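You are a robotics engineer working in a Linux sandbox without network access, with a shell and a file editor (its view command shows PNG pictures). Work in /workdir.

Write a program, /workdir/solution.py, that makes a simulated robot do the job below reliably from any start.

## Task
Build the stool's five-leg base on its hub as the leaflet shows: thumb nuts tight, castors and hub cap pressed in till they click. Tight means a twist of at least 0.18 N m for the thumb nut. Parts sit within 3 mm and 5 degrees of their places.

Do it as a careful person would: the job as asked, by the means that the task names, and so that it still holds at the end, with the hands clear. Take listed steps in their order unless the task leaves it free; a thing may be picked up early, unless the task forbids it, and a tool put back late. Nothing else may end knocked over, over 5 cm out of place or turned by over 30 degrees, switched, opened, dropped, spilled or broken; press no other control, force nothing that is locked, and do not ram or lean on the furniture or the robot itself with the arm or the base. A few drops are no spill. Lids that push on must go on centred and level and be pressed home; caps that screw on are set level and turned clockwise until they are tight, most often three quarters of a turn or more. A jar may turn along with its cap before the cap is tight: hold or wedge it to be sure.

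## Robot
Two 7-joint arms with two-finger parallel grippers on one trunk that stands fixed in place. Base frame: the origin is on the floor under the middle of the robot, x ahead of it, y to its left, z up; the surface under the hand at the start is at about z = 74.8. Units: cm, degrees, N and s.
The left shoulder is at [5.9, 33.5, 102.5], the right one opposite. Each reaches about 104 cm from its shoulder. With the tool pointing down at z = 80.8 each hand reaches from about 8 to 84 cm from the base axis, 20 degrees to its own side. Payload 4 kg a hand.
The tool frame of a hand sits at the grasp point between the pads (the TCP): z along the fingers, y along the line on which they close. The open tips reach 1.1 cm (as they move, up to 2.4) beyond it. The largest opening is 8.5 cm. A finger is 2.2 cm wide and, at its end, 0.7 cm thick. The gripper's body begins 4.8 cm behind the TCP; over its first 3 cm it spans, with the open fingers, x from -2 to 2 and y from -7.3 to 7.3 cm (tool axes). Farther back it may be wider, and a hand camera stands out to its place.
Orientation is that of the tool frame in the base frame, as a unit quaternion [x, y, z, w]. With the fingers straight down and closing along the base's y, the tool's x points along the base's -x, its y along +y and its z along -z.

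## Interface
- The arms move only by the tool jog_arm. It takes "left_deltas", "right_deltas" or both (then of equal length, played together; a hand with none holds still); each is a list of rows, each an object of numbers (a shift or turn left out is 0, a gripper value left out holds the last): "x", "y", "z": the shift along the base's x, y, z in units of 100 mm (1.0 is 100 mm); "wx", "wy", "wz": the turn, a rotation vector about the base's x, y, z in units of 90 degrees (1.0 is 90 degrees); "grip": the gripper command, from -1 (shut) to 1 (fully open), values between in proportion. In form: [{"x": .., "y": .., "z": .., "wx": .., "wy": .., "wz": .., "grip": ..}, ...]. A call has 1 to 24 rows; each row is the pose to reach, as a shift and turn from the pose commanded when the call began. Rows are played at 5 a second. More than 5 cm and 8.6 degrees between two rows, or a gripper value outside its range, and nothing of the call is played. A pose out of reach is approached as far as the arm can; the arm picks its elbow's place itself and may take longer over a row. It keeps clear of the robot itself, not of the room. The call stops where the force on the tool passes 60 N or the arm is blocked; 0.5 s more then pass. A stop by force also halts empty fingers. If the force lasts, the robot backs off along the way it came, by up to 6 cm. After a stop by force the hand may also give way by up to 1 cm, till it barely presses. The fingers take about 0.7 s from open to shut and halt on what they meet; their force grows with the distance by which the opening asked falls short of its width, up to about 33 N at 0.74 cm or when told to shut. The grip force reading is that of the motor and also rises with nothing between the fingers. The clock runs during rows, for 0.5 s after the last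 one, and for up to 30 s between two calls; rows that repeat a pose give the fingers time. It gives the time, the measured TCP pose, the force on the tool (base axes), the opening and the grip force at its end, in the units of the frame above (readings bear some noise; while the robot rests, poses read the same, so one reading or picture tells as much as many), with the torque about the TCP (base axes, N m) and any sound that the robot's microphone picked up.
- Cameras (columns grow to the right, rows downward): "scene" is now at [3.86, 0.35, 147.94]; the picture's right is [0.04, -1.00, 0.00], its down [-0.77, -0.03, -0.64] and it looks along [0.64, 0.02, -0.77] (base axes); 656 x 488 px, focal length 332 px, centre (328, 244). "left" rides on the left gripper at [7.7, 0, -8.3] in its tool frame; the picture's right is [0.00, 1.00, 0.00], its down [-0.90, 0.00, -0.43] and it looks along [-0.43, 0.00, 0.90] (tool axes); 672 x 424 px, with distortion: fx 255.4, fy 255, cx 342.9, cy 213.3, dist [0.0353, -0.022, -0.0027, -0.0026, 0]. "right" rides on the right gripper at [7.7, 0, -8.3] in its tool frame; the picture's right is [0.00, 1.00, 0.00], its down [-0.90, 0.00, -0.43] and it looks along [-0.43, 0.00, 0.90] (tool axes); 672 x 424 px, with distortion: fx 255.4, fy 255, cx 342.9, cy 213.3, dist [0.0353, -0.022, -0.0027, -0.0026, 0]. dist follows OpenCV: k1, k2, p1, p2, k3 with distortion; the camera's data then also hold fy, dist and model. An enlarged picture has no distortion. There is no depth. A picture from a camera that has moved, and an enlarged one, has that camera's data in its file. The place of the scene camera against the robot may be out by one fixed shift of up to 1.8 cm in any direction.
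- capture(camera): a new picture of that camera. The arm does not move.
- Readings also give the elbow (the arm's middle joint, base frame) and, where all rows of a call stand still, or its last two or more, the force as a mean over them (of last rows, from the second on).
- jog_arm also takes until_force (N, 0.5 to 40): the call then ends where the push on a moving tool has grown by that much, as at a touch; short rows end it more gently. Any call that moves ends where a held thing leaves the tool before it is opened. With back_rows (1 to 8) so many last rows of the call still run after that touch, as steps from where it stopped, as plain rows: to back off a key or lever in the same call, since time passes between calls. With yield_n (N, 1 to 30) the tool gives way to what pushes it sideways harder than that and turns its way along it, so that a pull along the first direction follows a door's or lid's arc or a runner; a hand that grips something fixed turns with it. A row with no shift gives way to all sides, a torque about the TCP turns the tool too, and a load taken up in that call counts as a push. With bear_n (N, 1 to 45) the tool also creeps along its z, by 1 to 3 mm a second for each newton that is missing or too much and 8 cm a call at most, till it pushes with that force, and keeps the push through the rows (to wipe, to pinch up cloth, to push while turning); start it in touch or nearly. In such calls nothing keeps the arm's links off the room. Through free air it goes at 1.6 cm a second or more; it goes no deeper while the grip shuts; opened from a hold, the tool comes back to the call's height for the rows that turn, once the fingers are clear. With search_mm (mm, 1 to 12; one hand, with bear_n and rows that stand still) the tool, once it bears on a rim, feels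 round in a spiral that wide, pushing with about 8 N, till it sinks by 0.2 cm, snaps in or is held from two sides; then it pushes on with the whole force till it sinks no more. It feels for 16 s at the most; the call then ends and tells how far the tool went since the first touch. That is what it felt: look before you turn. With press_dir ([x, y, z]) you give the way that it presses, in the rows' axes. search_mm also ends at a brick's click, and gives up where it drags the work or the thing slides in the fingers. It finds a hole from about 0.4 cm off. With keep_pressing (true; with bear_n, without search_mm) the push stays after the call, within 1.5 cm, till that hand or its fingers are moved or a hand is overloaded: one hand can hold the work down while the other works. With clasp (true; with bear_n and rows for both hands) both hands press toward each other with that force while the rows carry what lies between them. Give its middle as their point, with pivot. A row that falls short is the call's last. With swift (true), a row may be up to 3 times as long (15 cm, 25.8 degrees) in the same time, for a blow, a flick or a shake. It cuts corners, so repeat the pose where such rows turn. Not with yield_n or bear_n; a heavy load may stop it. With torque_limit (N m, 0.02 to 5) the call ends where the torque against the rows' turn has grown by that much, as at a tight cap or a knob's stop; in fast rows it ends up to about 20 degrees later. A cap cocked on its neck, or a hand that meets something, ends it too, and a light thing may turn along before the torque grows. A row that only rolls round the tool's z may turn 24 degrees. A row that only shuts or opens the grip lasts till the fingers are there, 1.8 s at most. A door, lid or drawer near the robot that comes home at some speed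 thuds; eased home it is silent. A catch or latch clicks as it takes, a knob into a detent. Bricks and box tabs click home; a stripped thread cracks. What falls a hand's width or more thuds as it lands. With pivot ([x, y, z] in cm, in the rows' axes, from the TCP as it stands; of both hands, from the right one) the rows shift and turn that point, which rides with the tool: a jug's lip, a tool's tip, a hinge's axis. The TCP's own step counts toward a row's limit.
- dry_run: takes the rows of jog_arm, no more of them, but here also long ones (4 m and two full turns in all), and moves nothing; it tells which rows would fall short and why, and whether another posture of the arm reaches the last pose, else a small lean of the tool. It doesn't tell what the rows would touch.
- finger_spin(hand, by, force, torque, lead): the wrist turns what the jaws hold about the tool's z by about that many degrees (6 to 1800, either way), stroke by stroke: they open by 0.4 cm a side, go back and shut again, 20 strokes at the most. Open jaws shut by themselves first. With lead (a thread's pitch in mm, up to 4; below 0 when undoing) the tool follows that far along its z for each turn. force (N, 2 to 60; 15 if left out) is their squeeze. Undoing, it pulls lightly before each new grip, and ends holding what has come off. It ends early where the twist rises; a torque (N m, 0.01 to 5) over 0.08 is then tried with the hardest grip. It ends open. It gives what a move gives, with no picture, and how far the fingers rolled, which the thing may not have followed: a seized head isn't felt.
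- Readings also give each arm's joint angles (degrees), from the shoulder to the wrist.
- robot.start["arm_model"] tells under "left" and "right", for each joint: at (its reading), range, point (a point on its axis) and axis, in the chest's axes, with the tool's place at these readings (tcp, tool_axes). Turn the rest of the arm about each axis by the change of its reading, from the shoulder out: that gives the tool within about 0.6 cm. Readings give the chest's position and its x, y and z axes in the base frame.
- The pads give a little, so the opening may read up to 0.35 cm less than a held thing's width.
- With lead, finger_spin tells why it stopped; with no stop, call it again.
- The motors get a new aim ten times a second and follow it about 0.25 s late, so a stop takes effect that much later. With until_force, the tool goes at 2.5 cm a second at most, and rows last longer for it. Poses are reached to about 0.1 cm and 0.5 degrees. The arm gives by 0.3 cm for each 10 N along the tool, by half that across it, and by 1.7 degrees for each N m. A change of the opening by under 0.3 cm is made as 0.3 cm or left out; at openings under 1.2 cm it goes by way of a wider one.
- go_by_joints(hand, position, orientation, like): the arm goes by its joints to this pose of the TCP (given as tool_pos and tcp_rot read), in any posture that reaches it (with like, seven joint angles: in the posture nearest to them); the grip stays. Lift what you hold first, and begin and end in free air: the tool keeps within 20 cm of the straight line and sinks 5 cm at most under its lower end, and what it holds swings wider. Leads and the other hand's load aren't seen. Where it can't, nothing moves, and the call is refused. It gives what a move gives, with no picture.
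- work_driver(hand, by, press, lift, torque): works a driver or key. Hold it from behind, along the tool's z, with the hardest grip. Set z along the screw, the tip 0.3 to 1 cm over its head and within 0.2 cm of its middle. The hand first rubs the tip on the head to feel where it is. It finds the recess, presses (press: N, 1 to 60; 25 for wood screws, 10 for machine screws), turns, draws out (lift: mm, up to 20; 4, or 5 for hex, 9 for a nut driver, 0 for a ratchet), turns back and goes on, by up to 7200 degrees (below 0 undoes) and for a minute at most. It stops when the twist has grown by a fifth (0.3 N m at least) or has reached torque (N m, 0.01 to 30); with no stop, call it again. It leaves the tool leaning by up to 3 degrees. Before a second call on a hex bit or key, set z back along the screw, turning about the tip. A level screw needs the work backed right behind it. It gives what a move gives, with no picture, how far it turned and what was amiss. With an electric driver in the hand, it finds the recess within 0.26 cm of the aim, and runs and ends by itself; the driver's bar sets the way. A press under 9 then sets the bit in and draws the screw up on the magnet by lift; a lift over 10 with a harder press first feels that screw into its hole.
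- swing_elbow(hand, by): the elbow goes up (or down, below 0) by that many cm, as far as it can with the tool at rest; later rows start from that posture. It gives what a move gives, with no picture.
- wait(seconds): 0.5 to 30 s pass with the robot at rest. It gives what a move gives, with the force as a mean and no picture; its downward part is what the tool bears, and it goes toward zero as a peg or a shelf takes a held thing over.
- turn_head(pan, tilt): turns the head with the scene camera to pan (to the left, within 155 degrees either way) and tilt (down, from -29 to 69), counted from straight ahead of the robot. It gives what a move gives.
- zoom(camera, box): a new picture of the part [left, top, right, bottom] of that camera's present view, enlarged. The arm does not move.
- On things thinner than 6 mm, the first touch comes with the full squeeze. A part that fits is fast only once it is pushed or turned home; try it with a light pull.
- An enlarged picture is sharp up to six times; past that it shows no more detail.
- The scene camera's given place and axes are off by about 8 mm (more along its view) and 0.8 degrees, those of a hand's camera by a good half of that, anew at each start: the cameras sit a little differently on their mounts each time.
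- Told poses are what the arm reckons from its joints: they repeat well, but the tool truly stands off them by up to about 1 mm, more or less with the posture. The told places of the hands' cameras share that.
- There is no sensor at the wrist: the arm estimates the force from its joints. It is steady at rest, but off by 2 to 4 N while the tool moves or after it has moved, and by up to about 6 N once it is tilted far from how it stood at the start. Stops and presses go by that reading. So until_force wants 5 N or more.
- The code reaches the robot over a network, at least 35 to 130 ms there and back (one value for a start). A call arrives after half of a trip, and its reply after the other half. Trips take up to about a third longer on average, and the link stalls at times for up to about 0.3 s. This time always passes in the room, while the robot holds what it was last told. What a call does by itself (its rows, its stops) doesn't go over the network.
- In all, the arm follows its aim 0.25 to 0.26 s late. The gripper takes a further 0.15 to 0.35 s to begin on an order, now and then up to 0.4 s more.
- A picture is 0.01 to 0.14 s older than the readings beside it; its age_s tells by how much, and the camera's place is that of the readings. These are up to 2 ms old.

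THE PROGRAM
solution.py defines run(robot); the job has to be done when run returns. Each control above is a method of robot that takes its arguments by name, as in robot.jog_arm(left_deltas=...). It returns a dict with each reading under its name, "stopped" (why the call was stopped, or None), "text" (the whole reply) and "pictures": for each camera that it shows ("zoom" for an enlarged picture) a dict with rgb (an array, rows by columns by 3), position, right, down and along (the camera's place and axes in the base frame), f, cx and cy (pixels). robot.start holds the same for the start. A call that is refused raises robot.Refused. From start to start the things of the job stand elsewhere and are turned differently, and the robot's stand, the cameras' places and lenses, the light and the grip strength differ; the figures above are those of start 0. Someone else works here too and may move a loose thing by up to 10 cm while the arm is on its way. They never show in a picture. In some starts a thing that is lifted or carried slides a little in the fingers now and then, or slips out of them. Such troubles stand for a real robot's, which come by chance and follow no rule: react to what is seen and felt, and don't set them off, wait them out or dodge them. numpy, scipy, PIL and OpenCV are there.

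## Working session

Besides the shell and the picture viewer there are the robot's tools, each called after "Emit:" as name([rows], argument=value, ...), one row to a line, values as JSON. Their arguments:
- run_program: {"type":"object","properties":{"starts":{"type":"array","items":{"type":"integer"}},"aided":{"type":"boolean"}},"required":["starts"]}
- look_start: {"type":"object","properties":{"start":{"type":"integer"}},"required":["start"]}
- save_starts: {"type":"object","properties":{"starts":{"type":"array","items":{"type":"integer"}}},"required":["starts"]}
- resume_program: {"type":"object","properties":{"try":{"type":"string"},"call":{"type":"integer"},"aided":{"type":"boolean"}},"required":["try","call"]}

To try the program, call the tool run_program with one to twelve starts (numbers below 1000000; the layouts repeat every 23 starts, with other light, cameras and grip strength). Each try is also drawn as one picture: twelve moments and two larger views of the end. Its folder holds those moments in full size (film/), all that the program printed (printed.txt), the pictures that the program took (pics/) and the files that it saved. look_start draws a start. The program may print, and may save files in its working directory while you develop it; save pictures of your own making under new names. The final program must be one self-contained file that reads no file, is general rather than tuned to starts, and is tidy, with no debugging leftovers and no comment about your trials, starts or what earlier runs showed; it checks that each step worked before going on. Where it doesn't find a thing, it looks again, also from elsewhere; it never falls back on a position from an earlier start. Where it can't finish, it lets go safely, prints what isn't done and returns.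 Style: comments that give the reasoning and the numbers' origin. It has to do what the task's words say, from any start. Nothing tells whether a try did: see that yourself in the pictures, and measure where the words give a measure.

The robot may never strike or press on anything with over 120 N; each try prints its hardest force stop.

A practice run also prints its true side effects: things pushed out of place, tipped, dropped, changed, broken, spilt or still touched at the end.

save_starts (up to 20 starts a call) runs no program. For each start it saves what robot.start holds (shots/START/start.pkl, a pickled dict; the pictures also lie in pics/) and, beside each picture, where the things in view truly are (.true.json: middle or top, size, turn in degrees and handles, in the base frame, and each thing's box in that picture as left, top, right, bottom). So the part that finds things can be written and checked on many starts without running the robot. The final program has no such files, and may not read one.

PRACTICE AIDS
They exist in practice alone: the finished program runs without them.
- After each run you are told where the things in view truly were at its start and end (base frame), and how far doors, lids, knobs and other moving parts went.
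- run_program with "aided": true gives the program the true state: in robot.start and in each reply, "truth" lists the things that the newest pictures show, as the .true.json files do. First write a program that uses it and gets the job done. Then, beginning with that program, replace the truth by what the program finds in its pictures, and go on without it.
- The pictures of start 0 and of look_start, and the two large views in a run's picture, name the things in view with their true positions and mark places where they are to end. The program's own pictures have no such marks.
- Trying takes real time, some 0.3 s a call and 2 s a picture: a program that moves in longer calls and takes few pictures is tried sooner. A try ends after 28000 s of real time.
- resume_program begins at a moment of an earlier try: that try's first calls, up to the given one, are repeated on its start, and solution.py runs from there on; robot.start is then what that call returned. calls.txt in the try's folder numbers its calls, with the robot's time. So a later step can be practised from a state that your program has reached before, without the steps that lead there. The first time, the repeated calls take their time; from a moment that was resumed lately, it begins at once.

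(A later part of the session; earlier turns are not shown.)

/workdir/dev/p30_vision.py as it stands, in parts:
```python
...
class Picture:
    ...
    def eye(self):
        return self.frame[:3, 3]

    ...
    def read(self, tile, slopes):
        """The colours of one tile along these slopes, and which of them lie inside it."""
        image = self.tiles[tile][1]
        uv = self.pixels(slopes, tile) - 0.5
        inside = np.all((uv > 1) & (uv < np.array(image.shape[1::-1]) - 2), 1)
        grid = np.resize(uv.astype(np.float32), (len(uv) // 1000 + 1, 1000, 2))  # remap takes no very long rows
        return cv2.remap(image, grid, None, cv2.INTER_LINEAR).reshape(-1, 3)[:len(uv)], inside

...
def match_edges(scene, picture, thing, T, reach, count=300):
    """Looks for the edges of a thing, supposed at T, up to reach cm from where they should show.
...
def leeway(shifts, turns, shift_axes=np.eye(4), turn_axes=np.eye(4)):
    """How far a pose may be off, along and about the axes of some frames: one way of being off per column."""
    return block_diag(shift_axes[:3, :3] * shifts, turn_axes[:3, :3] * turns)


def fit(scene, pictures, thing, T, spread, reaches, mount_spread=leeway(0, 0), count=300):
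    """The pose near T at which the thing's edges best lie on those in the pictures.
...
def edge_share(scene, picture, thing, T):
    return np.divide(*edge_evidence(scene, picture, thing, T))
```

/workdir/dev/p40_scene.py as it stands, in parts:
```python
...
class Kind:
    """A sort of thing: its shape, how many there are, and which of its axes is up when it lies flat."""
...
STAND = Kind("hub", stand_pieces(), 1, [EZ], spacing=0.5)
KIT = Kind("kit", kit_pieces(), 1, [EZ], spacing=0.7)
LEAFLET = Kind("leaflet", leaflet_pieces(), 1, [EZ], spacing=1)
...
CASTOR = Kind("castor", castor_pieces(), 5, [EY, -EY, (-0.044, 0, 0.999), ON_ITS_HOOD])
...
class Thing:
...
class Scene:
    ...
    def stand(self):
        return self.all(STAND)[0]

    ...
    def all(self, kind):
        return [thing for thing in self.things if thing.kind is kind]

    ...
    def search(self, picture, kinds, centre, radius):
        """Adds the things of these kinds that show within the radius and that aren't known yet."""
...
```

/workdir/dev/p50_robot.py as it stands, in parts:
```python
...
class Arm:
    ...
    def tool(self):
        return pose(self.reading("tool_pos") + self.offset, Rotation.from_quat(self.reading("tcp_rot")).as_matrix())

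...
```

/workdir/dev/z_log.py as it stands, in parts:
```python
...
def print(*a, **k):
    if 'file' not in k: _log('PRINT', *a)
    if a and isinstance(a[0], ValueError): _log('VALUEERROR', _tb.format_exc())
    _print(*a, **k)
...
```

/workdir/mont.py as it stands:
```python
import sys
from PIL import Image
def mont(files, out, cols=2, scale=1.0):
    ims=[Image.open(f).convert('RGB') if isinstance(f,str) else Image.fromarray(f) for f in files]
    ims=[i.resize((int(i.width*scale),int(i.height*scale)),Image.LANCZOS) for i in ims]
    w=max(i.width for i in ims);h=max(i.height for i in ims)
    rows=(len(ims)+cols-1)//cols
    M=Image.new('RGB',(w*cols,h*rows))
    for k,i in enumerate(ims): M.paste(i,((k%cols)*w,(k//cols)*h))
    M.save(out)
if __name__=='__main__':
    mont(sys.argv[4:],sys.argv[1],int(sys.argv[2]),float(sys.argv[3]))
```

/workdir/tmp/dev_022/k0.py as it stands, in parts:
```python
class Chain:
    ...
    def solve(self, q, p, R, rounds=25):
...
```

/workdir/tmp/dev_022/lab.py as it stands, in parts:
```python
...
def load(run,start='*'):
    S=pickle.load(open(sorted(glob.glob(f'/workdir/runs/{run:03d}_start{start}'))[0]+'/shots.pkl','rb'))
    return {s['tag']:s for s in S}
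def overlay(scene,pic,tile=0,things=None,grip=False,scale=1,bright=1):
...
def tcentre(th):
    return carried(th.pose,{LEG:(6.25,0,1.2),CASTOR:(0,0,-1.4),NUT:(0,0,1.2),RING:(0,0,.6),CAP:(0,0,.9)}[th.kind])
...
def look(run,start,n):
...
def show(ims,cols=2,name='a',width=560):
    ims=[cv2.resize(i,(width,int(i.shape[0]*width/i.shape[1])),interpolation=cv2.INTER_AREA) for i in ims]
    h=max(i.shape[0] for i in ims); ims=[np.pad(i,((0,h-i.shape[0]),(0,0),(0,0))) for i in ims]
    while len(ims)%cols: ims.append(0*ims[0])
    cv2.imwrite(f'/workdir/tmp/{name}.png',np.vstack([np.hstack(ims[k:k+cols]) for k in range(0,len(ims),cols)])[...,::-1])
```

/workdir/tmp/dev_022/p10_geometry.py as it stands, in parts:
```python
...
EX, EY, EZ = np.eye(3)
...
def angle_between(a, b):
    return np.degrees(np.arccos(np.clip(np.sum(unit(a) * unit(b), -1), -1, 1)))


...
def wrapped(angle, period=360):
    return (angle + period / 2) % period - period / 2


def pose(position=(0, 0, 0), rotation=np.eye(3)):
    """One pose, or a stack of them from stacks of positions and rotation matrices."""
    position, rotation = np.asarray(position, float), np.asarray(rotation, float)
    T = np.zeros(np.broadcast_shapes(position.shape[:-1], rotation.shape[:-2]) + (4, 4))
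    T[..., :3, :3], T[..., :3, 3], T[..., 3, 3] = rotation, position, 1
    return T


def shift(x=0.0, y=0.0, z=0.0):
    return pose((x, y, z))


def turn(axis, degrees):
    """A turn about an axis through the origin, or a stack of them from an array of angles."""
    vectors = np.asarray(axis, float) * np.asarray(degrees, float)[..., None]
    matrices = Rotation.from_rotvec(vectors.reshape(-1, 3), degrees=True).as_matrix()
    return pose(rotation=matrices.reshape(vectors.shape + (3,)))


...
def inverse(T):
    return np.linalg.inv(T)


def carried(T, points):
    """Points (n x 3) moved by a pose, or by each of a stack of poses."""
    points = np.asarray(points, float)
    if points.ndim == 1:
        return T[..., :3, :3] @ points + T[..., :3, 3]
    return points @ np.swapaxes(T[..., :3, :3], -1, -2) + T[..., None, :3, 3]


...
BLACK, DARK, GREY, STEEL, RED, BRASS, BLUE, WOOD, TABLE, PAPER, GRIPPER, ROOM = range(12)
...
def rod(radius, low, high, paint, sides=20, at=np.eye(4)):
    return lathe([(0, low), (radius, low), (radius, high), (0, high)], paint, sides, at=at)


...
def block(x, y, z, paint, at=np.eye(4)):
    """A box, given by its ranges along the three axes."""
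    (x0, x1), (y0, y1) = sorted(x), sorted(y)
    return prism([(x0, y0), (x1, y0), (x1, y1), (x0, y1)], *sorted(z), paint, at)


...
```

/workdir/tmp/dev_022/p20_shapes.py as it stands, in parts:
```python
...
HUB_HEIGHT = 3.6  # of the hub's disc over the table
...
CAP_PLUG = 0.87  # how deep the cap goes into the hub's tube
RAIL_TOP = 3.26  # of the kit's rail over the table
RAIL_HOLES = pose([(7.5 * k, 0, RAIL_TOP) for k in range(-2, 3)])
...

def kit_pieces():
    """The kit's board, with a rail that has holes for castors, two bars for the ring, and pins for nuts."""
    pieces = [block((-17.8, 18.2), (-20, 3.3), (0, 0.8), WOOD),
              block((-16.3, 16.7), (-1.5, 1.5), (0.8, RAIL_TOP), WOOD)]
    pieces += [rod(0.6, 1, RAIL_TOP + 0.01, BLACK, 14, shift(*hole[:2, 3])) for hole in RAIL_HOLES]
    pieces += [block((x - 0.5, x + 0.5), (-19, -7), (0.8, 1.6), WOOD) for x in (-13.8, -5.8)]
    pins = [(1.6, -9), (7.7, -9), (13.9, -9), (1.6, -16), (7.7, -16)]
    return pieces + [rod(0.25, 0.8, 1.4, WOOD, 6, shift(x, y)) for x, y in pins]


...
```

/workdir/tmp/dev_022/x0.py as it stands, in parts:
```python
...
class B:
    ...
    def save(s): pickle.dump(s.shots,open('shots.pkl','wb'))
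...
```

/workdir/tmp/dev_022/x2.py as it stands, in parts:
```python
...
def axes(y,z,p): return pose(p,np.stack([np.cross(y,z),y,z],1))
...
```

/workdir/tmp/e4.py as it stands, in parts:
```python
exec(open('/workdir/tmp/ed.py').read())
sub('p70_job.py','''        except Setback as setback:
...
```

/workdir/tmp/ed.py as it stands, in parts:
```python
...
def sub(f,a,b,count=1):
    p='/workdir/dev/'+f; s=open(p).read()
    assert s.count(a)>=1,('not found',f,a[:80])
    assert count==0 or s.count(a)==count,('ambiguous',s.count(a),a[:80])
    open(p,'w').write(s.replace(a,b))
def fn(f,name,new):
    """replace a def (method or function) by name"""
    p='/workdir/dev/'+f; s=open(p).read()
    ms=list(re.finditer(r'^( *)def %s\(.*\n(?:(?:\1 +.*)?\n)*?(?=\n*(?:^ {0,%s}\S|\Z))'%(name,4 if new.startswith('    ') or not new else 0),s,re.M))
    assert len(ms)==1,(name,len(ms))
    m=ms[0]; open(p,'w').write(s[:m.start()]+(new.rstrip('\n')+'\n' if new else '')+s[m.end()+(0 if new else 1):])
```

View /workdir/tmp/a.png

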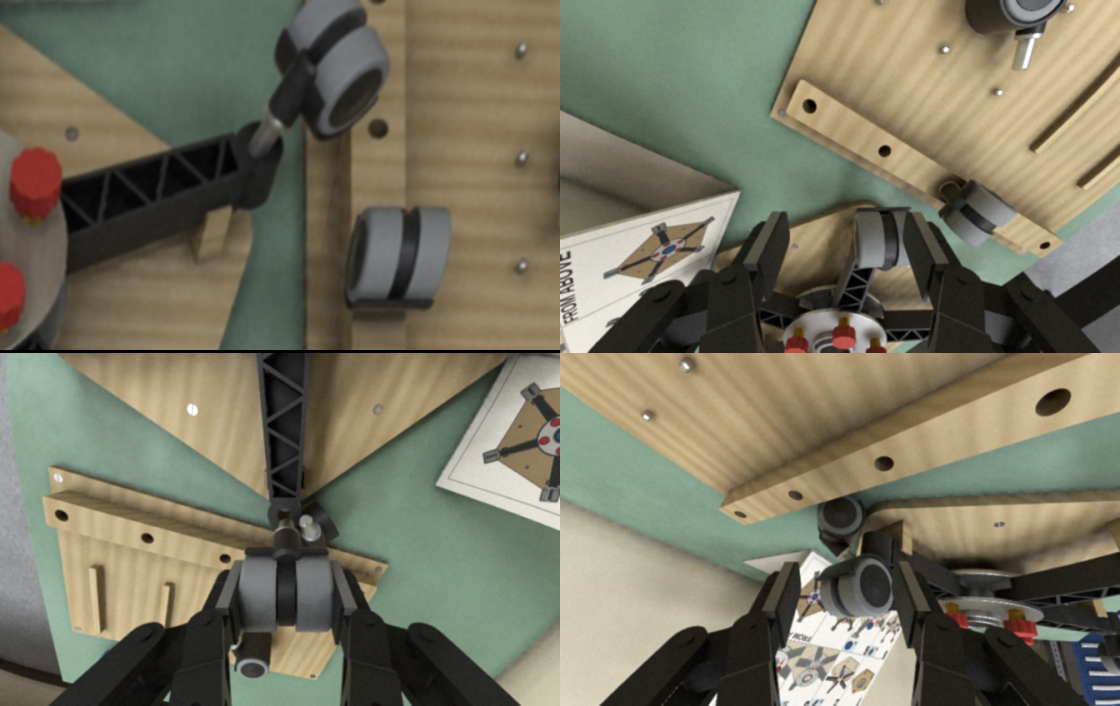

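```bash
cd /workdir && cat tmp/s1.py | head -40; python tmp/s1.py 21 22 23 | tail -30; cat dev/p10_geometry.py | sed -n 60,188p
```

```text
import glob,re,collections,sys
C=collections.Counter(); bad=[]
for f in sorted(sum((glob.glob(f'/workdir/runs/{int(r):03d}_start*/log.txt') for r in sys.argv[1:]),[])):
    cur=None; searched=False; n=0
    for l in open(f):
        m=re.search(r'TRANSFER (\w+) ([a-z ]+)\[.*-> (\w+)\[.* w([\d.]+)\+.* lean (\d+)/(\d+)',l)
        if m: cur=(m[2],m[3],('steep' if int(m[6])>40 else 'up') if m[2]=='castor' else ''); line=l; n=0; searched=False
        if 'in hand' in l: hand=l
        if 'stopped' in l and ('sank' in l or 'search' in l or 'felt' in l or 'slid' in l or 'drag' in l): searched=True
        m=re.search(r'lower (True|False)',l)
        if m:
            C[cur,min(n,1),searched,m[1]]+=1
            if m[1]=='False' and n==0: bad.append((f.split('/')[-2],line.strip()[:130],hand.strip(),l.strip()))
            n+=1; searched=False
for k in sorted(C): print(k,C[k])
for b in bad: print(*[re.sub(r' +',' ',x) for x in b],sep='\n    ')
    #2097 t5392 in hand [-0.02 -0.05 0.01 -0.32 0.46 0.31] goal [-0.01 0.06 0. ] true[-0.19 -0.08 -0.11]/1
    #2100 t5399 lower False [ 0.02 0.01 -0.39 0.32 -0.02 0.07] F [-3.1, -0.8, -0.8]
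023_start81
    #2146 t5508 TRANSFER right castor[ 67.9 -19.6 76.3]/90 e0.73 -> kit[ 73. -28. 80.] c3.9 w4.8+2.0 lean 45/45
    #2157 t5535 in hand [0.11 0.02 0.05 0.26 0.02 1.14] goal [ 0.01 -0.06 0.01] true[-0.19 -0.16 -0.03]/0
    #2160 t5542 lower False [ 0.05 0.03 -0.3 -0.31 -0.36 -0.1 ] F [-0.4, -1.8, -0.2]
023_start81
    #2200 t5624 TRANSFER right castor[30.3 25.5 76.3]/90 e0.75 -> kit[ 65. -28. 80.] c3.8 w4.8+2.0 lean 60/30
    #2212 t5654 in hand [ 0.03 0.01 0.07 -0.24 -0.32 0.18] goal [ 0.03 -0.07 0.01] true[-0.09 -0.15 -0.03]/1
    #2217 t5677 lower False [-0.14 -0.23 1.96 -0.13 0.14 -0.04] F [-1.1, -1.1, 3.9]
023_start81
    #2265 t5799 TRANSFER right castor[ 65.4 -54.6 76.3]/90 e0.77 -> kit[ 55. -31. 80.] c3.5 w4.8+2.0 lean 60/30
    #2278 t5832 in hand [ 0. -0.07 -0.06 -0.39 0.01 0.05] goal [-0.01 0.02 0. ] true[-0.04 0.16 -0.05]/1
    #2283 t5855 lower False [-0.06 0.3 2.01 -0.12 0.22 -0.11] F [-1.5, -0.4, 4.0]
023_start81
    #2332 t5982 TRANSFER right castor[33. 17.9 76.3]/90 e0.76 -> kit[ 72. -27. 80.] c4.1 w4.8+2.0 lean 60/30
    #2344 t6011 in hand [ 0.01 0.09 0.12 -0.42 0.4 -0.06] goal [-0.03 0.05 -0.01] true[ 0. -0.12 -0.03]/0
    #2347 t6018 lower False [-0. 0.03 -0.32 0.03 0.16 -0.03] F [-3.1, 1.7, -2.0]
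023_start81
    #2390 t6102 TRANSFER right castor[42.9 28. 76.3]/90 e0.73 -> kit[ 73. -27. 80.] c3.9 w4.8+2.0 lean 60/30
    #2402 t6142 in hand [ 0.07 0.02 0.05 -0.57 0.45 0.31] goal [ 0.03 -0.12 0.02] true[-0.09 -0.15 -0.03]/1
    #2405 t6148 lower False [-0.01 -0.03 -0.26 0.2 0.13 -0.31] F [-0.2, -0.5, -1.3]
023_start81
    #2445 t6227 TRANSFER right castor[38. 22.8 76.2]/90 e0.74 -> kit[ 72. -26. 80.] c4.1 w4.8+2.0 lean 45/45
    #2457 t6254 in hand [ 0.06 -0.03 0.04 -0.16 0.51 0. ] goal [ 0. -0.01 -0. ] true[-0.07 -0.12 -0.18]/1
    #2460 t6261 lower False [-0.03 -0.02 -0.34 0.07 0.32 -0.05] F [-1.6, -1.3, -1.9]
023_start81
    #2504 t6349 TRANSFER left castor[70.5 30.4 76.2]/90 e0.80 -> kit[ 73. -27. 80.] c5.3 w4.8+1.3 lean 30/60
    #2517 t6377 in hand [ 0.03 -0.03 0.06 -0.27 0.27 0.7 ] goal [ 0.02 -0.1 0.03] true[-0.09 -0.12 0. ]/1
    #2520 t6384 lower False [ 0. -0.02 -0.38 -0.26 0.11 -0.52] F [2.0, 2.0, -1.9]
    return turn(unit(axis), angle_between(a, b))


def are_near(poses, T, length, degrees):
    """Whether a pose, or each of a stack, is within so many cm and degrees of T."""
    distance = np.linalg.norm(poses[..., :3, 3] - T[:3, 3], axis=-1)
    trace = np.sum(poses[..., :3, :3] * T[:3, :3], (-1, -2))
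    return (distance < length) & (trace > 1 + 2 * np.cos(np.radians(degrees)))


def inverse(T):
    return np.linalg.inv(T)


def carried(T, points):
    """Points (n x 3) moved by a pose, or by each of a stack of poses."""
    points = np.asarray(points, float)
    if points.ndim == 1:
        return T[..., :3, :3] @ points + T[..., :3, 3]
    return points @ np.swapaxes(T[..., :3, :3], -1, -2) + T[..., None, :3, 3]


# The paints that things have. The gripper and the room around the table may have any colour.
# A piece of a mesh is a pair: flat quads (n x 4 x 3), and their paints.
BLACK, DARK, GREY, STEEL, RED, BRASS, BLUE, WOOD, TABLE, PAPER, GRIPPER, ROOM = range(12)


def lathe(profile, paint, sides=40, arc=(0, 360), at=np.eye(4)):
    """A profile of (radius, height) points, running upward on the outside, swept round z."""
    angles = np.radians(np.linspace(*arc, sides + 1))
    r, z = np.array(profile, float).T
    v = np.stack([np.outer(r, np.cos(angles)), np.outer(r, np.sin(angles)), np.outer(z, np.ones(sides + 1))], -1)
    quads = np.stack([v[:-1, :-1], v[:-1, 1:], v[1:, 1:], v[1:, :-1]], 2).reshape(-1, 4, 3)
    paints = np.repeat(np.broadcast_to(paint, len(r) - 1), sides)
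    if arc[1] - arc[0] < 360 and profile[0] == profile[-1]:
        quads, paints = np.concatenate([quads, [v[:4, 0], v[3::-1, -1]]]), np.append(paints, paints[:2])
    return carried(at, quads), paints


def rod(radius, low, high, paint, sides=20, at=np.eye(4)):
    return lathe([(0, low), (radius, low), (radius, high), (0, high)], paint, sides, at=at)


def prism(outline, low, high, paint, at=np.eye(4)):
    """An anticlockwise outline, each point of it visible from its middle, drawn out along z."""
    a = np.array(outline, float)
    b, middle = np.roll(a, -1, 0), np.broadcast_to(a.mean(0), a.shape)
    a0, b0, m0, a1, b1, m1 = (np.column_stack([p, np.full(len(a), z)]) for z in (low, high) for p in (a, b, middle))
    quads = np.concatenate([np.stack(q, 1) for q in ((a0, b0, b1, a1), (m1, m1, a1, b1), (m0, m0, b0, a0))])
    return carried(at, quads), np.full(len(quads), paint)


def block(x, y, z, paint, at=np.eye(4)):
    """A box, given by its ranges along the three axes."""
    (x0, x1), (y0, y1) = sorted(x), sorted(y)
    return prism([(x0, y0), (x1, y0), (x1, y1), (x0, y1)], *sorted(z), paint, at)


class Shape:
    """A painted mesh, with points along those of its edges that can show in a picture."""

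    def __init__(self, pieces, spacing=0.3):
        self.quads = np.concatenate([quads for quads, _ in pieces])
        self.paints = np.concatenate([paints for _, paints in pieces])
        q = self.quads
        self.normals = unit(np.cross(q[:, 2] - q[:, 0], q[:, 3] - q[:, 1]))
        self.corners, index = np.unique(q.reshape(-1, 3).round(4) + 0.0, axis=0, return_inverse=True)
        self.middle = (self.corners.min(0) + self.corners.max(0)) / 2
        self.radius = np.linalg.norm(self.corners - self.middle, axis=1).max()
        # Two faces meet where they run through the same pair of corners in opposite ways.
        owner = {(a, b): (face, k) for face, quad in enumerate(index.reshape(-1, 4).tolist())
                 for k, (a, b) in enumerate(zip(quad, quad[1:] + quad[:1])) if a != b}
        edges = np.array([(face, k, owner[b, a][0]) for (a, b), (face, k) in owner.items()
                          if (b, a) in owner and face < owner[b, a][0]])
        one, k, other = edges.T
        bend = angle_between(self.normals[one], self.normals[other])
        keep = (bend > 1) | (self.paints[one] != self.paints[other])
        one, k, other, bend = one[keep], k[keep], other[keep], bend[keep]
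        start, end = q[one, k], q[one, (k + 1) % 4]
        count = np.maximum(1, np.linalg.norm(end - start, axis=1) // spacing).astype(int)
        which = np.repeat(np.arange(len(one)), count)
        share = np.concatenate([(np.arange(n) + 0.5) / n for n in count])[:, None]
        self.edge_points = start[which] + share * (end - start)[which]
        self.edge_spans = ((end - start) / count[:, None])[which]
        self.edge_faces = np.column_stack([one, other])[which]
        # Inside the outline an edge shows where the paint changes, and at a sharp bend in bare metal.
        paints = self.paints[self.edge_faces]
        self.edge_shows = (paints[:, 0] != paints[:, 1]) | ((paints[:, 0] == STEEL) & (bend[which] > 60))

    def cast(self, eye, rays):
        """For rays from the eye (in the shape's frame): how many ray lengths to the first face, and that face."""
        q = self.quads - eye
        plane = np.sum(q[:, 0] * self.normals, 1)
        front = np.flatnonzero(plane < 0)
        depth, face = np.full(len(rays), np.inf), np.full(len(rays), -1)
        # A ray meets a face if it lies inside the four planes through the eye and the face's sides.
        walls = unit(np.cross(q[front], np.roll(q[front], -1, 1))).transpose(1, 2, 0).astype(np.float32)
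        ways = unit(rays).astype(np.float32)
        inside = ways @ walls[0] <= 1e-6
        for wall in walls[1:]:
            inside &= ways @ wall <= 1e-6
        ray, hit = np.divmod(np.flatnonzero(inside), max(1, len(front)))
        hit = front[hit]
        far = plane[hit] / np.minimum(np.sum(rays[ray] * self.normals[hit], 1), -1e-9)
        order = np.argsort(-far)
        depth[ray[order]], face[ray[order]] = far[order], hit[order]
        return depth, face

    def outline(self, eye, count):
        """About so many of the edge points that the eye sees.

        Gives the points, a way outward at each, the length of edge that each stands for, and the paints
        on the inner and outer side. The outer paint is -1 where the shape ends.
        """
        sight = self.edge_points - eye
        facing = -np.einsum("nij,nj->ni", self.normals[self.edge_faces], unit(sight))
        rim = (facing[:, 0] > 0) != (facing[:, 1] > 0)
        shown = np.flatnonzero(rim | (self.edge_shows & (facing.min(1) > 0.12)))
        index = shown[np.linspace(0, len(shown) - 1, min(count, len(shown))).astype(int)]
        sight = sight[index]
        # The first face lies to the left of the edge's way, so this points away from the face that is seen.
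        near = (facing[index, 0] <= 0).astype(int)
        across = np.cross(unit(sight), self.edge_spans[index]) * (1 - 2 * near)[:, None]
        outward, length = unit(across), np.linalg.norm(across, axis=1) * len(shown) / len(index)
        # A ray just outside the edge tells whether the shape hides it, and what of the shape lies behind it.
        depth, face = self.cast(eye, sight + 0.03 * outward)
        seen = depth > 1 - 0.15 / np.linalg.norm(sight, axis=1)
        inner, outer = self.paints[self.edge_faces[index, near]], np.where(face < 0, -1, self.paints[face])
        return self.edge_points[index][seen], outward[seen], length[seen], inner[seen], outer[seen]
```

```bash
cd /workdir && sed -i "s/    cur=None; searched=False; n=0/    if '023_start81' in f: continue\n    cur=None; searched=False; n=0/" tmp/s1.py && python tmp/s1.py 21 22 23 | cut -c1-150 | head -75
cat > tmp/k4.py <<'E'
# where are the rail's holes in the hub's frame? (truth of castors that stand in the rail, and hole fits)
exec(open('dev/lab.py').read())
HOLE=Kind('h',[block((-1.4,1.4),(-1.4,1.4),(0,RAIL_TOP),WOOD),rod(0.6,1,RAIL_TOP+.01,BLACK,28)],1,[EZ],spacing=.1)
for run in sorted(glob.glob('runs/02[23]_start*')):
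    s=run.split('start')[1]; r=int(run[5:8])
    if s=='81': continue
    fs=sorted(glob.glob(run+'/look*.pkl'))
    last=pickle.load(open(fs[-1],'rb')); hub=next(T for k,T,*_ in last['things'] if k=='hub'); kit=next(T for k,T,*_ in last['things'] if k=='kit')
    P=[]
    for f in fs[12::3]:
        d=pickle.load(open(f,'rb'))
        for t in d['truth'] or []:
            if 'castor' in t['name'] and t['tilt']==3 and abs(t['centre'][2]-78.6)<.15:
                c=np.array(t['centre'])-1.76*np.array([np.cos(np.radians(t['yaw'])),np.sin(np.radians(t['yaw'])),0]); P.append(tuple(c))
    P=np.array(sorted(set(P)))
    if len(P):
        A=carried(inverse(kit),P); A[:,0]=wrapped(A[:,0],7.5); B=carried(inverse(hub),P); B[:,0]=wrapped(B[:,0],7.5)
        print(run[5:],len(P),'in kit',np.median(A[:,:2],0),A[:,:2].std(0),'in hub',np.median(B[:,:2],0))
E
python tmp/k4.py
```

```text
(('castor', 'free', 'steep'), 0, False, 'True') 1
(('castor', 'free', 'up'), 0, False, 'True') 35
(('castor', 'kit', 'steep'), 0, False, 'False') 3
(('castor', 'kit', 'steep'), 0, False, 'True') 98
(('castor', 'kit', 'steep'), 0, True, 'False') 7
(('castor', 'kit', 'steep'), 0, True, 'True') 39
(('castor', 'kit', 'steep'), 1, False, 'False') 3
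(('castor', 'kit', 'steep'), 1, False, 'True') 7
(('castor', 'kit', 'steep'), 1, True, 'False') 5
(('castor', 'kit', 'steep'), 1, True, 'True') 2
(('castor', 'kit', 'up'), 0, False, 'True') 4
(('castor', 'kit', 'up'), 0, True, 'True') 1
(('castor', 'leg', 'up'), 0, False, 'True') 134
(('castor', 'leg', 'up'), 0, True, 'False') 1
(('castor', 'leg', 'up'), 0, True, 'True') 3
(('castor', 'leg', 'up'), 1, False, 'True') 1
(('clamp ring', 'hub', ''), 0, False, 'True') 29
(('hub cap', 'free', ''), 0, False, 'True') 15
(('hub cap', 'hub', ''), 0, False, 'True') 23
(('hub cap', 'hub', ''), 0, True, 'True') 2
(('leg', 'hub', ''), 0, False, 'True') 141
(('leg', 'hub', ''), 0, True, 'False') 5
(('leg', 'hub', ''), 1, False, 'True') 5
(('leg', 'hub', ''), 1, True, 'False') 1
(('thumb nut', 'free', ''), 0, False, 'True') 83
(('thumb nut', 'hub', ''), 0, False, 'True') 135
(('thumb nut', 'hub', ''), 0, True, 'True') 10
021_start21
    #173 t312 TRANSFER left castor[40.1 9.1 77.5]/90 e0.88 -> kit[ 65. -20. 80.] c5.9 w4.3+2.0 lean 30/64
    #187 t339 in hand [-0.04 -0.01 -0.07 0.03 0.24 -0.21] goal [-0.19 -0.03 -0.03] true[ 0.01 -0.08 -0.08]/0
    #192 t362 lower False [-0.15 -0.1 1.75 -0.53 -0.24 -3.75] F [0.2, -2.0, 5.1]
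021_start21
    #824 t2278 TRANSFER left castor[ 69.8 -34.3 77.1]/90 e0.88 -> kit[ 48. -18. 80.] c3.0 w4.8+2.0 lean 45/45
    #835 t2301 in hand [ 0.03 0.14 0.06 0.54 -1.14 2.48] goal [-0.13 0.1 -0.04] true[ 0.21 -0.12 -0.11]/0
    #840 t2313 lower False [ 0.19 -0.27 -0.19 -0.26 1.16 -0.52] F [-2.6, -1.4, 1.2]
021_start22
    #343 t566 TRANSFER left leg[80.8 37.7 75.2]/0 e0.81 -> hub[57. -0. 78.] c2.2 w3.0+2.0 lean 12/0
    #354 t583 in hand [ 0.08 -0.28 0.11 -5.76 -0.29 0.16] goal [-0.02 0.01 -0. ] true[-0.09 -0.2 0.06]/12
    #359 t592 lower False [ 0.1 0.17 1.96 -0.08 0.93 -1.49] F [-1.0, 1.2, 1.5]
021_start35
    #180 t338 TRANSFER right castor[ 41.8 -10.5 77.3]/90 e0.83 -> kit[ 57. -30. 80.] c4.8 w4.3+2.0 lean 30/64
    #193 t358 in hand [ 0.08 0.01 -0.13 0.13 -0.46 0.01] goal [ 0.13 0.03 -0.01] true[ 0.13 0.09 -0.03]/0
    #197 t378 lower False [0.12 0.03 3.56 0.05 0.38 0.5 ] F [0.4, -1.2, 2.4]
021_start35
    #248 t490 TRANSFER left castor[58.5 -5.7 77.3]/90 e0.73 -> kit[ 59. -28. 80.] c5.9 w4.6+1.3 lean 30/60
    #260 t510 in hand [ 0.1 -0.12 -0.07 -0.4 -0.34 -1.39] goal [ 0.01 -0.04 0. ] true[ 0.08 -0.06 -0.07]/0
    #265 t528 lower False [-0.03 -0.4 1.53 -1.86 0.69 2.49] F [-0.8, -3.4, 0.6]
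021_start35
    #417 t780 TRANSFER right leg[68.6 33. 75.1]/0 e0.93 -> hub[ 52. -10. 78.] c7.5 w2.5+1.3 lean 37/30
    #429 t796 in hand [-0.07 -0.07 0.39 2.35 -0.25 5.39] goal [-0.06 0.01 0. ] true[0.42 0.05 0.11]/12
    #435 t814 lower False [ 0.22 0.32 0.67 0.43 0.59 -3.89] F [-0.1, 0.8, -0.9]
021_start41
    #362 t584 TRANSFER left leg[56.4 15.1 75.3]/0 e0.66 -> hub[47. -5. 78.] c2.0 w2.9+2.0 lean 12/0
    #373 t599 in hand [-0.08 0.07 -0.02 0.39 -0.05 -0.03] goal [ 0.01 -0.02 0.01] true[ 0.25 0. -0.08]/12
    #378 t610 lower False [ 0.16 -0.19 1.41 -0.68 -0.43 1.28] F [0.3, -1.3, 0.8]
022_start47
    #360 t624 TRANSFER right leg[39.8 10.2 75.2]/0 e0.76 -> hub[ 52. -10. 78.] c1.8 w3.0+2.0 lean 12/0
    #372 t641 in hand [-0.03 0.03 0.11 0.26 -0.11 -0.42] goal [-0.03 0.01 -0. ] true[-0.13 -0. 0.06]/12
    #377 t654 lower False [ 0.21 0.16 1.67 0.43 -0.88 -1.27] F [0.7, -1.0, 0.2]
022_start49
    #95 t180 TRANSFER right castor[ 35.1 -15.7 76.8]/98 e0.70 -> kit[ 65. -20. 80.] c3.5 w4.8+2.0 lean 40/60
    #107 t200 in hand [ 0.06 -0.01 0.01 0.11 -0.56 -0.59] goal [ 0.01 -0.13 -0. ] true[-0. -0.21 0.14]/3
    #112 t217 lower False [-0.3 -0.12 -0.21 -0.02 -0.42 1.75] F [-2.4, 1.1, 1.1]
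022_start50
    #249 t424 TRANSFER left leg[80.1 45.5 75.3]/0 e0.87 -> hub[51. 7. 78.] c2.5 w3.0+2.0 lean 12/0
    #261 t442 in hand [-0.23 0.05 0.13 1.9 -0.29 -0.31] goal [-0.04 -0. 0. ] true[0.09 0.09 0.02]/12
    #266 t449 lower False [ 0.1 -0.01 2.59 0.01 1.14 -0.31] F [0.6, -0.9, 0.2]
022_start50
    #971 t2559 TRANSFER right castor[ 40. -15.7 78.6]/7 e0.57 -> leg[75. 10. 83.] c1.6 w4.4+2.0 lean 23/30
    #984 t2582 in hand [ 0.15 -0.03 0.18 -0.02 -1.14 -0.42] goal [-0.01 0.01 0.01] true[ 0.04 -0.1 -0.08]/7
    #989 t2595 lower False [-0.29 -0.05 0.61 0.9 1.2 -0.23] F [-0.8, 2.9, -0.4]
022_start56
    #268 t508 TRANSFER left castor[49.6 7.5 77.3]/90 e0.65 -> kit[ 71. -25. 80.] c9.1 w4.4+2.0 lean 30/61
    #280 t528 in hand [ 0.13 0.01 -0.14 -0.05 -0.33 -0.08] goal [-0.2 -0.02 -0. ] true[-0.13 -0.02 -0.03]/1
    #285 t543 lower False [-0.06 0.28 1.08 -0.61 0.27 -0.72] F [-2.0, -2.6, 0.4]
022_start47 4 in kit [0.29 0.05] [0.05 0.03] in hub [  1.59 -24.48]
022_start48 4 in kit [0.27 0.05] [0.05 0.08] in hub [  1.48 -24.43]
022_start49 6 in kit [ 0.12 -0.15] [0.05 0.03] in hub [  1.46 -24.63]
022_start50 6 in kit [ 0.2  -0.07] [0.05 0.05] in hub [  1.6  -24.57]
022_start51 5 in kit [ 0.25 -0.26] [0.07 0.13] in hub [  1.36 -24.77]
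022_start52 5 in kit [ 0.1 -0. ] [0.06 0.04] in hub [  1.37 -24.51]
022_start53 5 in kit [0.2  0.27] [0.04 0.03] in hub [  1.54 -24.53]
022_start54 4 in kit [-0.09  0.12] [0.03 0.05] in hub [  1.41 -24.41]
022_start55 4 in kit [-0.06 -0.04] [0.08 0.05] in hub [  1.53 -24.53]
022_start56 6 in kit [0.04 0.01] [0.05 0.03] in hub [  1.62 -24.5 ]
022_start57 5 in kit [ 0.2  -0.07] [0.03 0.05] in hub [  1.57 -24.59]
022_start61 5 in kit [0.21 0.03] [0.07 0.09] in hub [  1.51 -24.45]
023_start62 5 in kit [0.14 0.04] [0.04 0.07] in hub [  1.4  -24.49]
023_start64 7 in kit [0.05 0.02] [0.07 0.05] in hub [  1.53 -24.52]
023_start66 5 in kit [ 0.33 -0.03] [0.06 0.07] in hub [  1.5  -24.56]
023_start68 5 in kit [0.23 0.04] [0.06 0.05] in hub [  1.6  -24.49]
023_start71 5 in kit [0.08 0.11] [0.02 0.04] in hub [  1.43 -24.43]
023_start73 4 in kit [ 0.26 -0.01] [0.05 0.04] in hub [  1.54 -24.53]
023_start79 5 in kit [0.02 0.03] [0.07 0.03] in hub [  1.46 -24.51]
023_start84 4 in kit [-0.03  0.07] [0.07 0.06] in hub [  1.61 -24.52]
```

```bash
cd /workdir && cat > tmp/k5.py <<'E'
exec(open('dev/lab.py').read())
from multiprocessing import Pool
def one(a):
    r,s=a; out=[]
    fs=sorted(glob.glob(f'runs/{r:03d}_start{s}/look*.pkl'))
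    for f in fs[13:60:2]:
        n=int(f[-8:-4]); sc,pic,d=look(r,s,n)
        if d['tool'] is None: continue
        kit=sc.all(KIT)[0]; T=sc.stand.pose@shift(1.5,-24.52,-HUB_HEIGHT)
        if np.linalg.norm(pic.eye-T[:3,3])>45: continue
        e=match_edges(sc,pic,kit,T,.6,3000)
        P=carried(inverse(T),e.points); O=e.outward@T[:3,:3]
        k=(e.fitting>.5)&(e.pixel<.13)
        out.append(np.c_[P,O,e.miss,e.pixel][k])
    return np.vstack(out)
R=np.vstack(Pool(3).map(one,[(22,s) for s in (47,48,49,50,52,55,56,57,61)]+[(23,s) for s in (62,64,66,68,71,73,79,84)]))
np.save('tmp/kitres.npy',R)
E
cat > tmp/k6.py <<'E'
import numpy as np
np.set_printoptions(precision=2,suppress=True)
R=np.load('tmp/kitres.npy'); P,O,m=R[:,:3],R[:,3:6],R[:,6]
def rep(name,k,axes):
    if k.sum()<10: print(name,'few',k.sum()); return
    A=O[k][:,axes]; b=m[k]; w=np.ones(len(b))
    for _ in range(20):
        x=np.linalg.solve((A.T*w)@A+np.eye(len(axes))*1,(A.T*w)@b); w=1/(1+((b-A@x)/.08)**2)**2
    print(name,k.sum(),dict(zip('xyz'[axes[0]:axes[0]+1]+''.join('xyz'[a] for a in axes[1:]),x.round(2))),'inl %.2f'%np.mean(abs(b-A@x)<.1))
c=lambda a,v:abs(P[:,a]-v)<.02
for x in (-17.8,18.2):
    for z in (0,.8): rep(f'board x{x} z{z}',c(0,x)&c(2,z),[0,2])
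for y in (-20,3.3):
    for z in (0,.8): rep(f'board y{y} z{z}',c(1,y)&c(2,z),[1,2])
for x in (-16.3,16.7): rep(f'rail x{x}',c(0,x)&c(2,3.26),[0,2]); rep(f'rail x{x} vertical',c(0,x)&(P[:,2]>.9)&(P[:,2]<3.2),[0,1])
for y in (-1.5,1.5): rep(f'rail y{y}',c(1,y)&c(2,3.26),[1,2])
for k in range(-2,3):
    h=(np.hypot(P[:,0]-7.5*k,P[:,1])<.7)&(P[:,2]>3.2); rep(f'hole {k}',h,[0,1,2])
print(np.histogram(P[:,2],20))
E
time python tmp/k5.py; python tmp/k6.py
```

```text
board x-17.8 z0 325 {'x': np.float64(0.01), 'z': np.float64(-0.11)} inl 0.58
board x-17.8 z0.8 1379 {'x': np.float64(-0.18), 'z': np.float64(0.04)} inl 0.74
board x18.2 z0 139 {'x': np.float64(-0.3), 'z': np.float64(0.01)} inl 0.72
board x18.2 z0.8 1369 {'x': np.float64(-0.22), 'z': np.float64(-0.03)} inl 0.71
board y-20 z0 498 {'y': np.float64(0.09), 'z': np.float64(-0.06)} inl 0.82
board y-20 z0.8 1584 {'y': np.float64(0.06), 'z': np.float64(0.02)} inl 0.95
board y3.3 z0 3531 {'y': np.float64(-0.07), 'z': np.float64(-0.09)} inl 0.70
board y3.3 z0.8 1674 {'y': np.float64(-0.0), 'z': np.float64(-0.02)} inl 0.97
rail x-16.3 186 {'x': np.float64(-0.18), 'z': np.float64(0.01)} inl 0.86
rail x-16.3 vertical 58 {'x': np.float64(-0.08), 'y': np.float64(-0.02)} inl 0.64
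rail x16.7 134 {'x': np.float64(-0.08), 'z': np.float64(-0.09)} inl 0.63
rail x16.7 vertical 48 {'x': np.float64(-0.28), 'y': np.float64(0.08)} inl 0.73
rail y-1.5 161 {'y': np.float64(0.01), 'z': np.float64(-0.04)} inl 0.90
rail y1.5 892 {'y': np.float64(0.02), 'z': np.float64(-0.04)} inl 0.95
hole -2 435 {'x': np.float64(0.01), 'y': np.float64(0.03), 'z': np.float64(-0.07)} inl 0.84
hole -1 764 {'x': np.float64(-0.01), 'y': np.float64(0.02), 'z': np.float64(-0.07)} inl 0.89
hole 0 630 {'x': np.float64(0.0), 'y': np.float64(0.02), 'z': np.float64(-0.06)} inl 0.87
hole 1 694 {'x': np.float64(-0.01), 'y': np.float64(0.02), 'z': np.float64(-0.08)} inl 0.86
hole 2 508 {'x': np.float64(-0.02), 'y': np.float64(0.02), 'z': np.float64(-0.06)} inl 0.79
(array([4493,    0,   86,    0, 6006,    0,    0,    9,    3,   50,    0,
          0,   38,    0,    0,    0,    0,   65,    0, 4404]), array([-0.  ,  0.16,  0.33,  0.49,  0.65,  0.82,  0.98,  1.14,  1.31,
        1.47,  1.64,  1.8 ,  1.96,  2.13,  2.29,  2.45,  2.62,  2.78,
        2.94,  3.11,  3.27]))
real	0m22.799s
user	0m39.536s
sys	0m1.017s
```

```bash
cd /workdir && cat tmp/t13.py; cat > tmp/s5.py <<'E'
import glob,re,sys,numpy as np
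G={0:[],1:[]}
for f in sorted(sum((glob.glob(f'/workdir/runs/{int(r):03d}_start*/log.txt') for r in sys.argv[1:]),[])):
    if '023_start81' in f: continue
    cur=None
    for l in open(f):
        m=re.search(r'TRANSFER (\w+) ([a-z ]+)\[.*-> (\w+)\[.* w([\d.]+)\+.* lean (\d+)/(\d+)',l)
        if m: cur=(m[2],m[3]); w=m[4]; searched=0
        if 'PRINT' in l: cur=None
        if cur!=('castor','kit'): continue
        if 'in hand' in l:
            searched=0
            if int(l.rsplit('/',1)[1])>6: print(f.split('/')[-2],w,re.sub(' +',' ',l.strip()))
        if 'stopped' in l: searched=1
        m=re.search(r'lower True \[(.*?)\]',l)
        if m: G[searched].append(np.array(m[1].split(),float))
np.set_printoptions(precision=2,suppress=True,linewidth=150)
for k in G: A=np.array(G[k]); print(k,len(A),np.sort(A[:,2]) if k else np.percentile(A[:,2],[0,5,25,50,75,95,100]),np.percentile(np.hypot(A[:,0],A[:,1]),[50,90,100]))
E
python tmp/s5.py 21 22 23
```

```text
# in-hand fits on recorded looks
import os; os.environ['OPENBLAS_NUM_THREADS']='1'
exec(open('/workdir/dev/lab.py').read()); import re,types
cv2.setNumThreads(1)
def events(runs):
    for f in sorted(sum((glob.glob(f'/workdir/runs/{int(r):03d}_start*/log.txt') for r in runs),[])):
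        r,s=map(int,re.search(r'(\d+)_start(\d+)',f).groups())
        for l in open(f):
            m=re.search(r'TRANSFER (\w+) ([a-z ]+)\[.*-> (\w+)\[.* w([\d.]+)\+.* lean (\d+)/(\d+)',l)
            if m: cur=m
            m=re.search(r'#(\d+) .*in hand \[(.*?)\]',l)
            if m: yield r,s,int(m[1]),cur[2],np.array(m[2].split(),float),l.split('true')[-1].strip() if 'true' in l else ''
def one(e):
    r,s,n,name,old,tr=e
    sc,pic,d=look(r,s,n); T=d['tool']; t=min([t for t in sc.all(KINDS[name])],key=lambda t:np.linalg.norm(t.centre-T[:3,3]))
    hold=inverse(t.pose)@T; arm=types.SimpleNamespace(tool=T,hold=hold); job=types.SimpleNamespace(scene=sc)
    try: P=Job.find_in_hand(job,arm,t,pic)
    except Setback: return e,None
    return e,step_of(inverse(inverse(P)@T)@hold)
if __name__=='__main__':
    from multiprocessing import Pool
    E=list(events(sys.argv[1:])); print(len(E))
    for e,new in Pool(2).imap(one,E):
        if new is None or np.linalg.norm((new-e[4])[:3])>.06 or np.linalg.norm((new-e[4])[3:])>1.2: print(e[:4],'old',e[4],'new',new,e[5],flush=True)
021_start35 4.6 #268 t530 in hand [-0.38 0.05 -0.13 0.51 13.33 1.11] goal [ 0.02 -0.04 0. ] true[ 0.01 -0.08 -0.12]/15
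022_start56 4.4 #288 t545 in hand [-0.8 -0.05 -0.08 -0.64 21.96 4. ] goal [-0.19 0. 0. ] true[-0.15 -0.07 -0.03]/25
022_start56 4.4 #295 t556 in hand [-0.36 0.08 0.05 0.53 2.99 0.86] goal [-0.21 0.02 -0. ] true[-0.21 -0.19 -0.33]/15
022_start61 4.4 #694 t2076 in hand [-0.35 0.05 -0.26 0.38 -4.19 -2.55] goal [ 0.01 -0.02 -0.01] true[0.05 0.29 0.25]/29
022_start61 4.4 #702 t2090 in hand [-0.02 -0.06 0.12 -0.5 0.14 0.77] goal [ 0.01 -0.05 -0.02] true[-0.03 0.18 0.57]/33
023_start73 4.6 #140 t290 in hand [ 0.1 0.02 0.07 0.18 -0.49 -1.75] goal [0.05 0.13 0.02] true[0.06 0.48 0.63]/23
023_start73 4.6 #148 t304 in hand [-0.05 -0.02 0.09 -0.16 0.52 1.09] goal [0.08 0.12 0.02] true[0.12 0.4 0.8 ]/29
023_start79 4.4 #298 t592 in hand [-0.5 0.04 -0.08 0.02 21.98 3.9 ] goal [-0.03 -0.04 -0.02] true[-0.21 -0.07 -0.13]/18
0 106 [-0.17 -0.1  -0.06 -0.02  0.01  0.07  0.34] [0.1  0.22 0.45]
1 42 [-0.18 -0.17 -0.14 -0.12 -0.11 -0.11 -0.1  -0.08 -0.08 -0.07 -0.07 -0.06 -0.06 -0.05 -0.05 -0.04 -0.04 -0.04 -0.03 -0.03 -0.03 -0.02 -0.02 -0.01
 -0.01  0.   -0.    0.    0.01  0.01  0.01  0.01  0.01  0.02  0.02  0.03  0.03  0.04  0.05  0.05  0.1   0.14] [0.21 0.35 0.51]
```

```bash
cd /workdir && cat > tmp/k7.py <<'E'
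exec(open('dev/lab.py').read())
for r,s,n in [(23,73,132),(23,73,140),(23,73,148),(22,61,694),(22,61,702),(22,56,288),(22,56,295),(21,35,268),(23,79,298),(23,73,106)]:
    sc,pic,d=look(r,s,n); tool=d['tool']; t=min(sc.all(CASTOR),key=lambda t:np.linalg.norm(t.centre-tool[:3,3])); believed=t.pose
    tr=min([x for x in d['truth'] if 'castor' in x['name']],key=lambda x:np.linalg.norm(x['centre']-tool[:3,3]))
    little = leeway((0.08, 0.04, 0.15), (0.7, 1.5, 2), tool, tool)
    much = leeway((0.4, 0.05, 0.7), (3, 10, 5), tool, tool)
    P=[fit(sc,[pic],t,believed,little,(0.3,.2,.12,.08))]
    piv=tool@shift(z=1.3)
    for a in (0,15,-15,30,-30):
        P.append(fit(sc,[pic],t,piv@turn(EY,a)@inverse(piv)@believed,much,(1, 1, 0.7, 0.4, 0.2, 0.12, 0.08)))
    print(r,s,n,'true tilt',tr['tilt'],'  '.join('%.0f/%.2f/%.2f'%(angle_between(T[:3,2],EZ),edge_share(sc,pic,t,T),np.linalg.norm(tcentre(Thing(CASTOR,T))-tr['centre'])) for T in P))
E
python tmp/k7.py
```

```text
23 73 132 true tilt 0 0/0.75/0.16  1/0.74/0.16  5/0.62/0.26  7/0.63/0.39  21/0.41/0.88  16/0.58/0.77
23 73 140 true tilt 23 2/0.41/0.80  5/0.41/1.04  5/0.39/1.09  23/0.65/0.24  19/0.28/2.01  23/0.66/0.24
23 73 148 true tilt 29 3/0.33/0.90  4/0.34/0.94  13/0.35/1.97  20/0.42/0.44  17/0.38/2.56  30/0.57/0.23
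22 61 694 true tilt 29 2/0.25/0.89  7/0.34/0.38  14/0.36/1.54  9/0.36/0.32  20/0.36/2.29  19/0.42/0.68
22 61 702 true tilt 33 2/0.33/0.60  1/0.36/0.62  13/0.39/1.31  19/0.37/0.45  18/0.33/1.85  19/0.37/0.46
22 56 288 true tilt 25 4/0.32/0.70  25/0.87/0.17  26/0.88/0.17  3/0.32/0.88  26/0.87/0.17  23/0.19/1.71
22 56 295 true tilt 15 15/0.72/0.43  17/0.75/0.29  17/0.75/0.29  17/0.74/0.28  17/0.75/0.29  5/0.50/0.75
21 35 268 true tilt 15 3/0.25/0.45  15/0.71/0.15  15/0.70/0.15  15/0.72/0.14  15/0.71/0.16  20/0.16/1.75
23 79 298 true tilt 18 3/0.21/0.79  18/0.77/0.25  18/0.77/0.26  4/0.29/0.68  18/0.77/0.26  45/0.16/1.52
23 73 106 true tilt 1 1/0.69/0.24  1/0.69/0.25  1/0.69/0.24  1/0.69/0.24  16/0.37/0.79  14/0.41/0.87
```

```bash
cd /workdir && cat tmp/ed.py && cp -r dev tmp/dev_023 && cat > tmp/e1.py <<'E'
exec(open('/workdir/tmp/ed.py').read())
sub('p20_shapes','RAIL_TOP = 3.26 ','RAIL_TOP = 3.2 ')
fn('p20_shapes','kit_pieces','''def kit_pieces():
    """The kit's board, with a rail that has holes for castors, two bars for the ring, and pins for nuts."""
    pieces = [block((-18, 18), (-19.95, 3.3), (0, 0.8), WOOD), block((-16.5, 16.5), (-1.5, 1.5), (0.8, RAIL_TOP), WOOD)]
    pieces += [rod(0.6, 1, RAIL_TOP + 0.01, BLACK, 28, shift(*hole[:2, 3])) for hole in RAIL_HOLES]
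    pieces += [block((x - 0.5, x + 0.5), (-19, -7), (0.8, 1.6), WOOD) for x in (-14, -6)]
    pins = [(1.5, -9), (7.5, -9), (13.5, -9), (1.5, -16), (7.5, -16)]
    return pieces + [rod(0.25, 0.8, 1.4, WOOD, 6, shift(x, y)) for x, y in pins]
''')
E
python tmp/e1.py; cat > tmp/k8.py <<'E'
exec(open('dev/lab.py').read())
ims=[]
for r,s,n in[(23,81,65),(23,73,62)]:
    sc,pic,d=look(r,s,n); kit=sc.all(KIT)[0]; kit.pose=sc.stand.pose@shift(1.5,-24.52,-HUB_HEIGHT)
    ims.append(overlay(sc,pic,1,[kit]))
show(ims,1,width=900)
E
python tmp/k8.py
```

```text
import re,sys
def sub(f,a,b,count=1):
    p='/workdir/dev/'+f; s=open(p).read()
    assert s.count(a)>=1,('not found',f,a[:80])
    assert count==0 or s.count(a)==count,('ambiguous',s.count(a),a[:80])
    open(p,'w').write(s.replace(a,b))
def fn(f,name,new):
    """replace a def (method or function) by name"""
    p='/workdir/dev/'+f; s=open(p).read()
    ms=list(re.finditer(r'^( *)def %s\(.*\n(?:(?:\1 +.*)?\n)*?(?=\n*(?:^ {0,%s}\S|\Z))'%(name,4 if new.startswith('    ') or not new else 0),s,re.M))
    assert len(ms)==1,(name,len(ms))
    m=ms[0]; open(p,'w').write(s[:m.start()]+(new.rstrip('\n')+'\n' if new else '')+s[m.end()+(0 if new else 1):])Traceback (most recent call last):
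  File "/workdir/tmp/e1.py", line 2, in <module>
    sub('p20_shapes','RAIL_TOP = 3.26 ','RAIL_TOP = 3.2 ')
    ~~~^^^^^^^^^^^^^^^^^^^^^^^^^^^^^^^^^^^^^^^^^^^^^^^^^^^
  File "<string>", line 3, in sub
FileNotFoundError: [Errno 2] No such file or directory: '/workdir/dev/p20_shapes'
```

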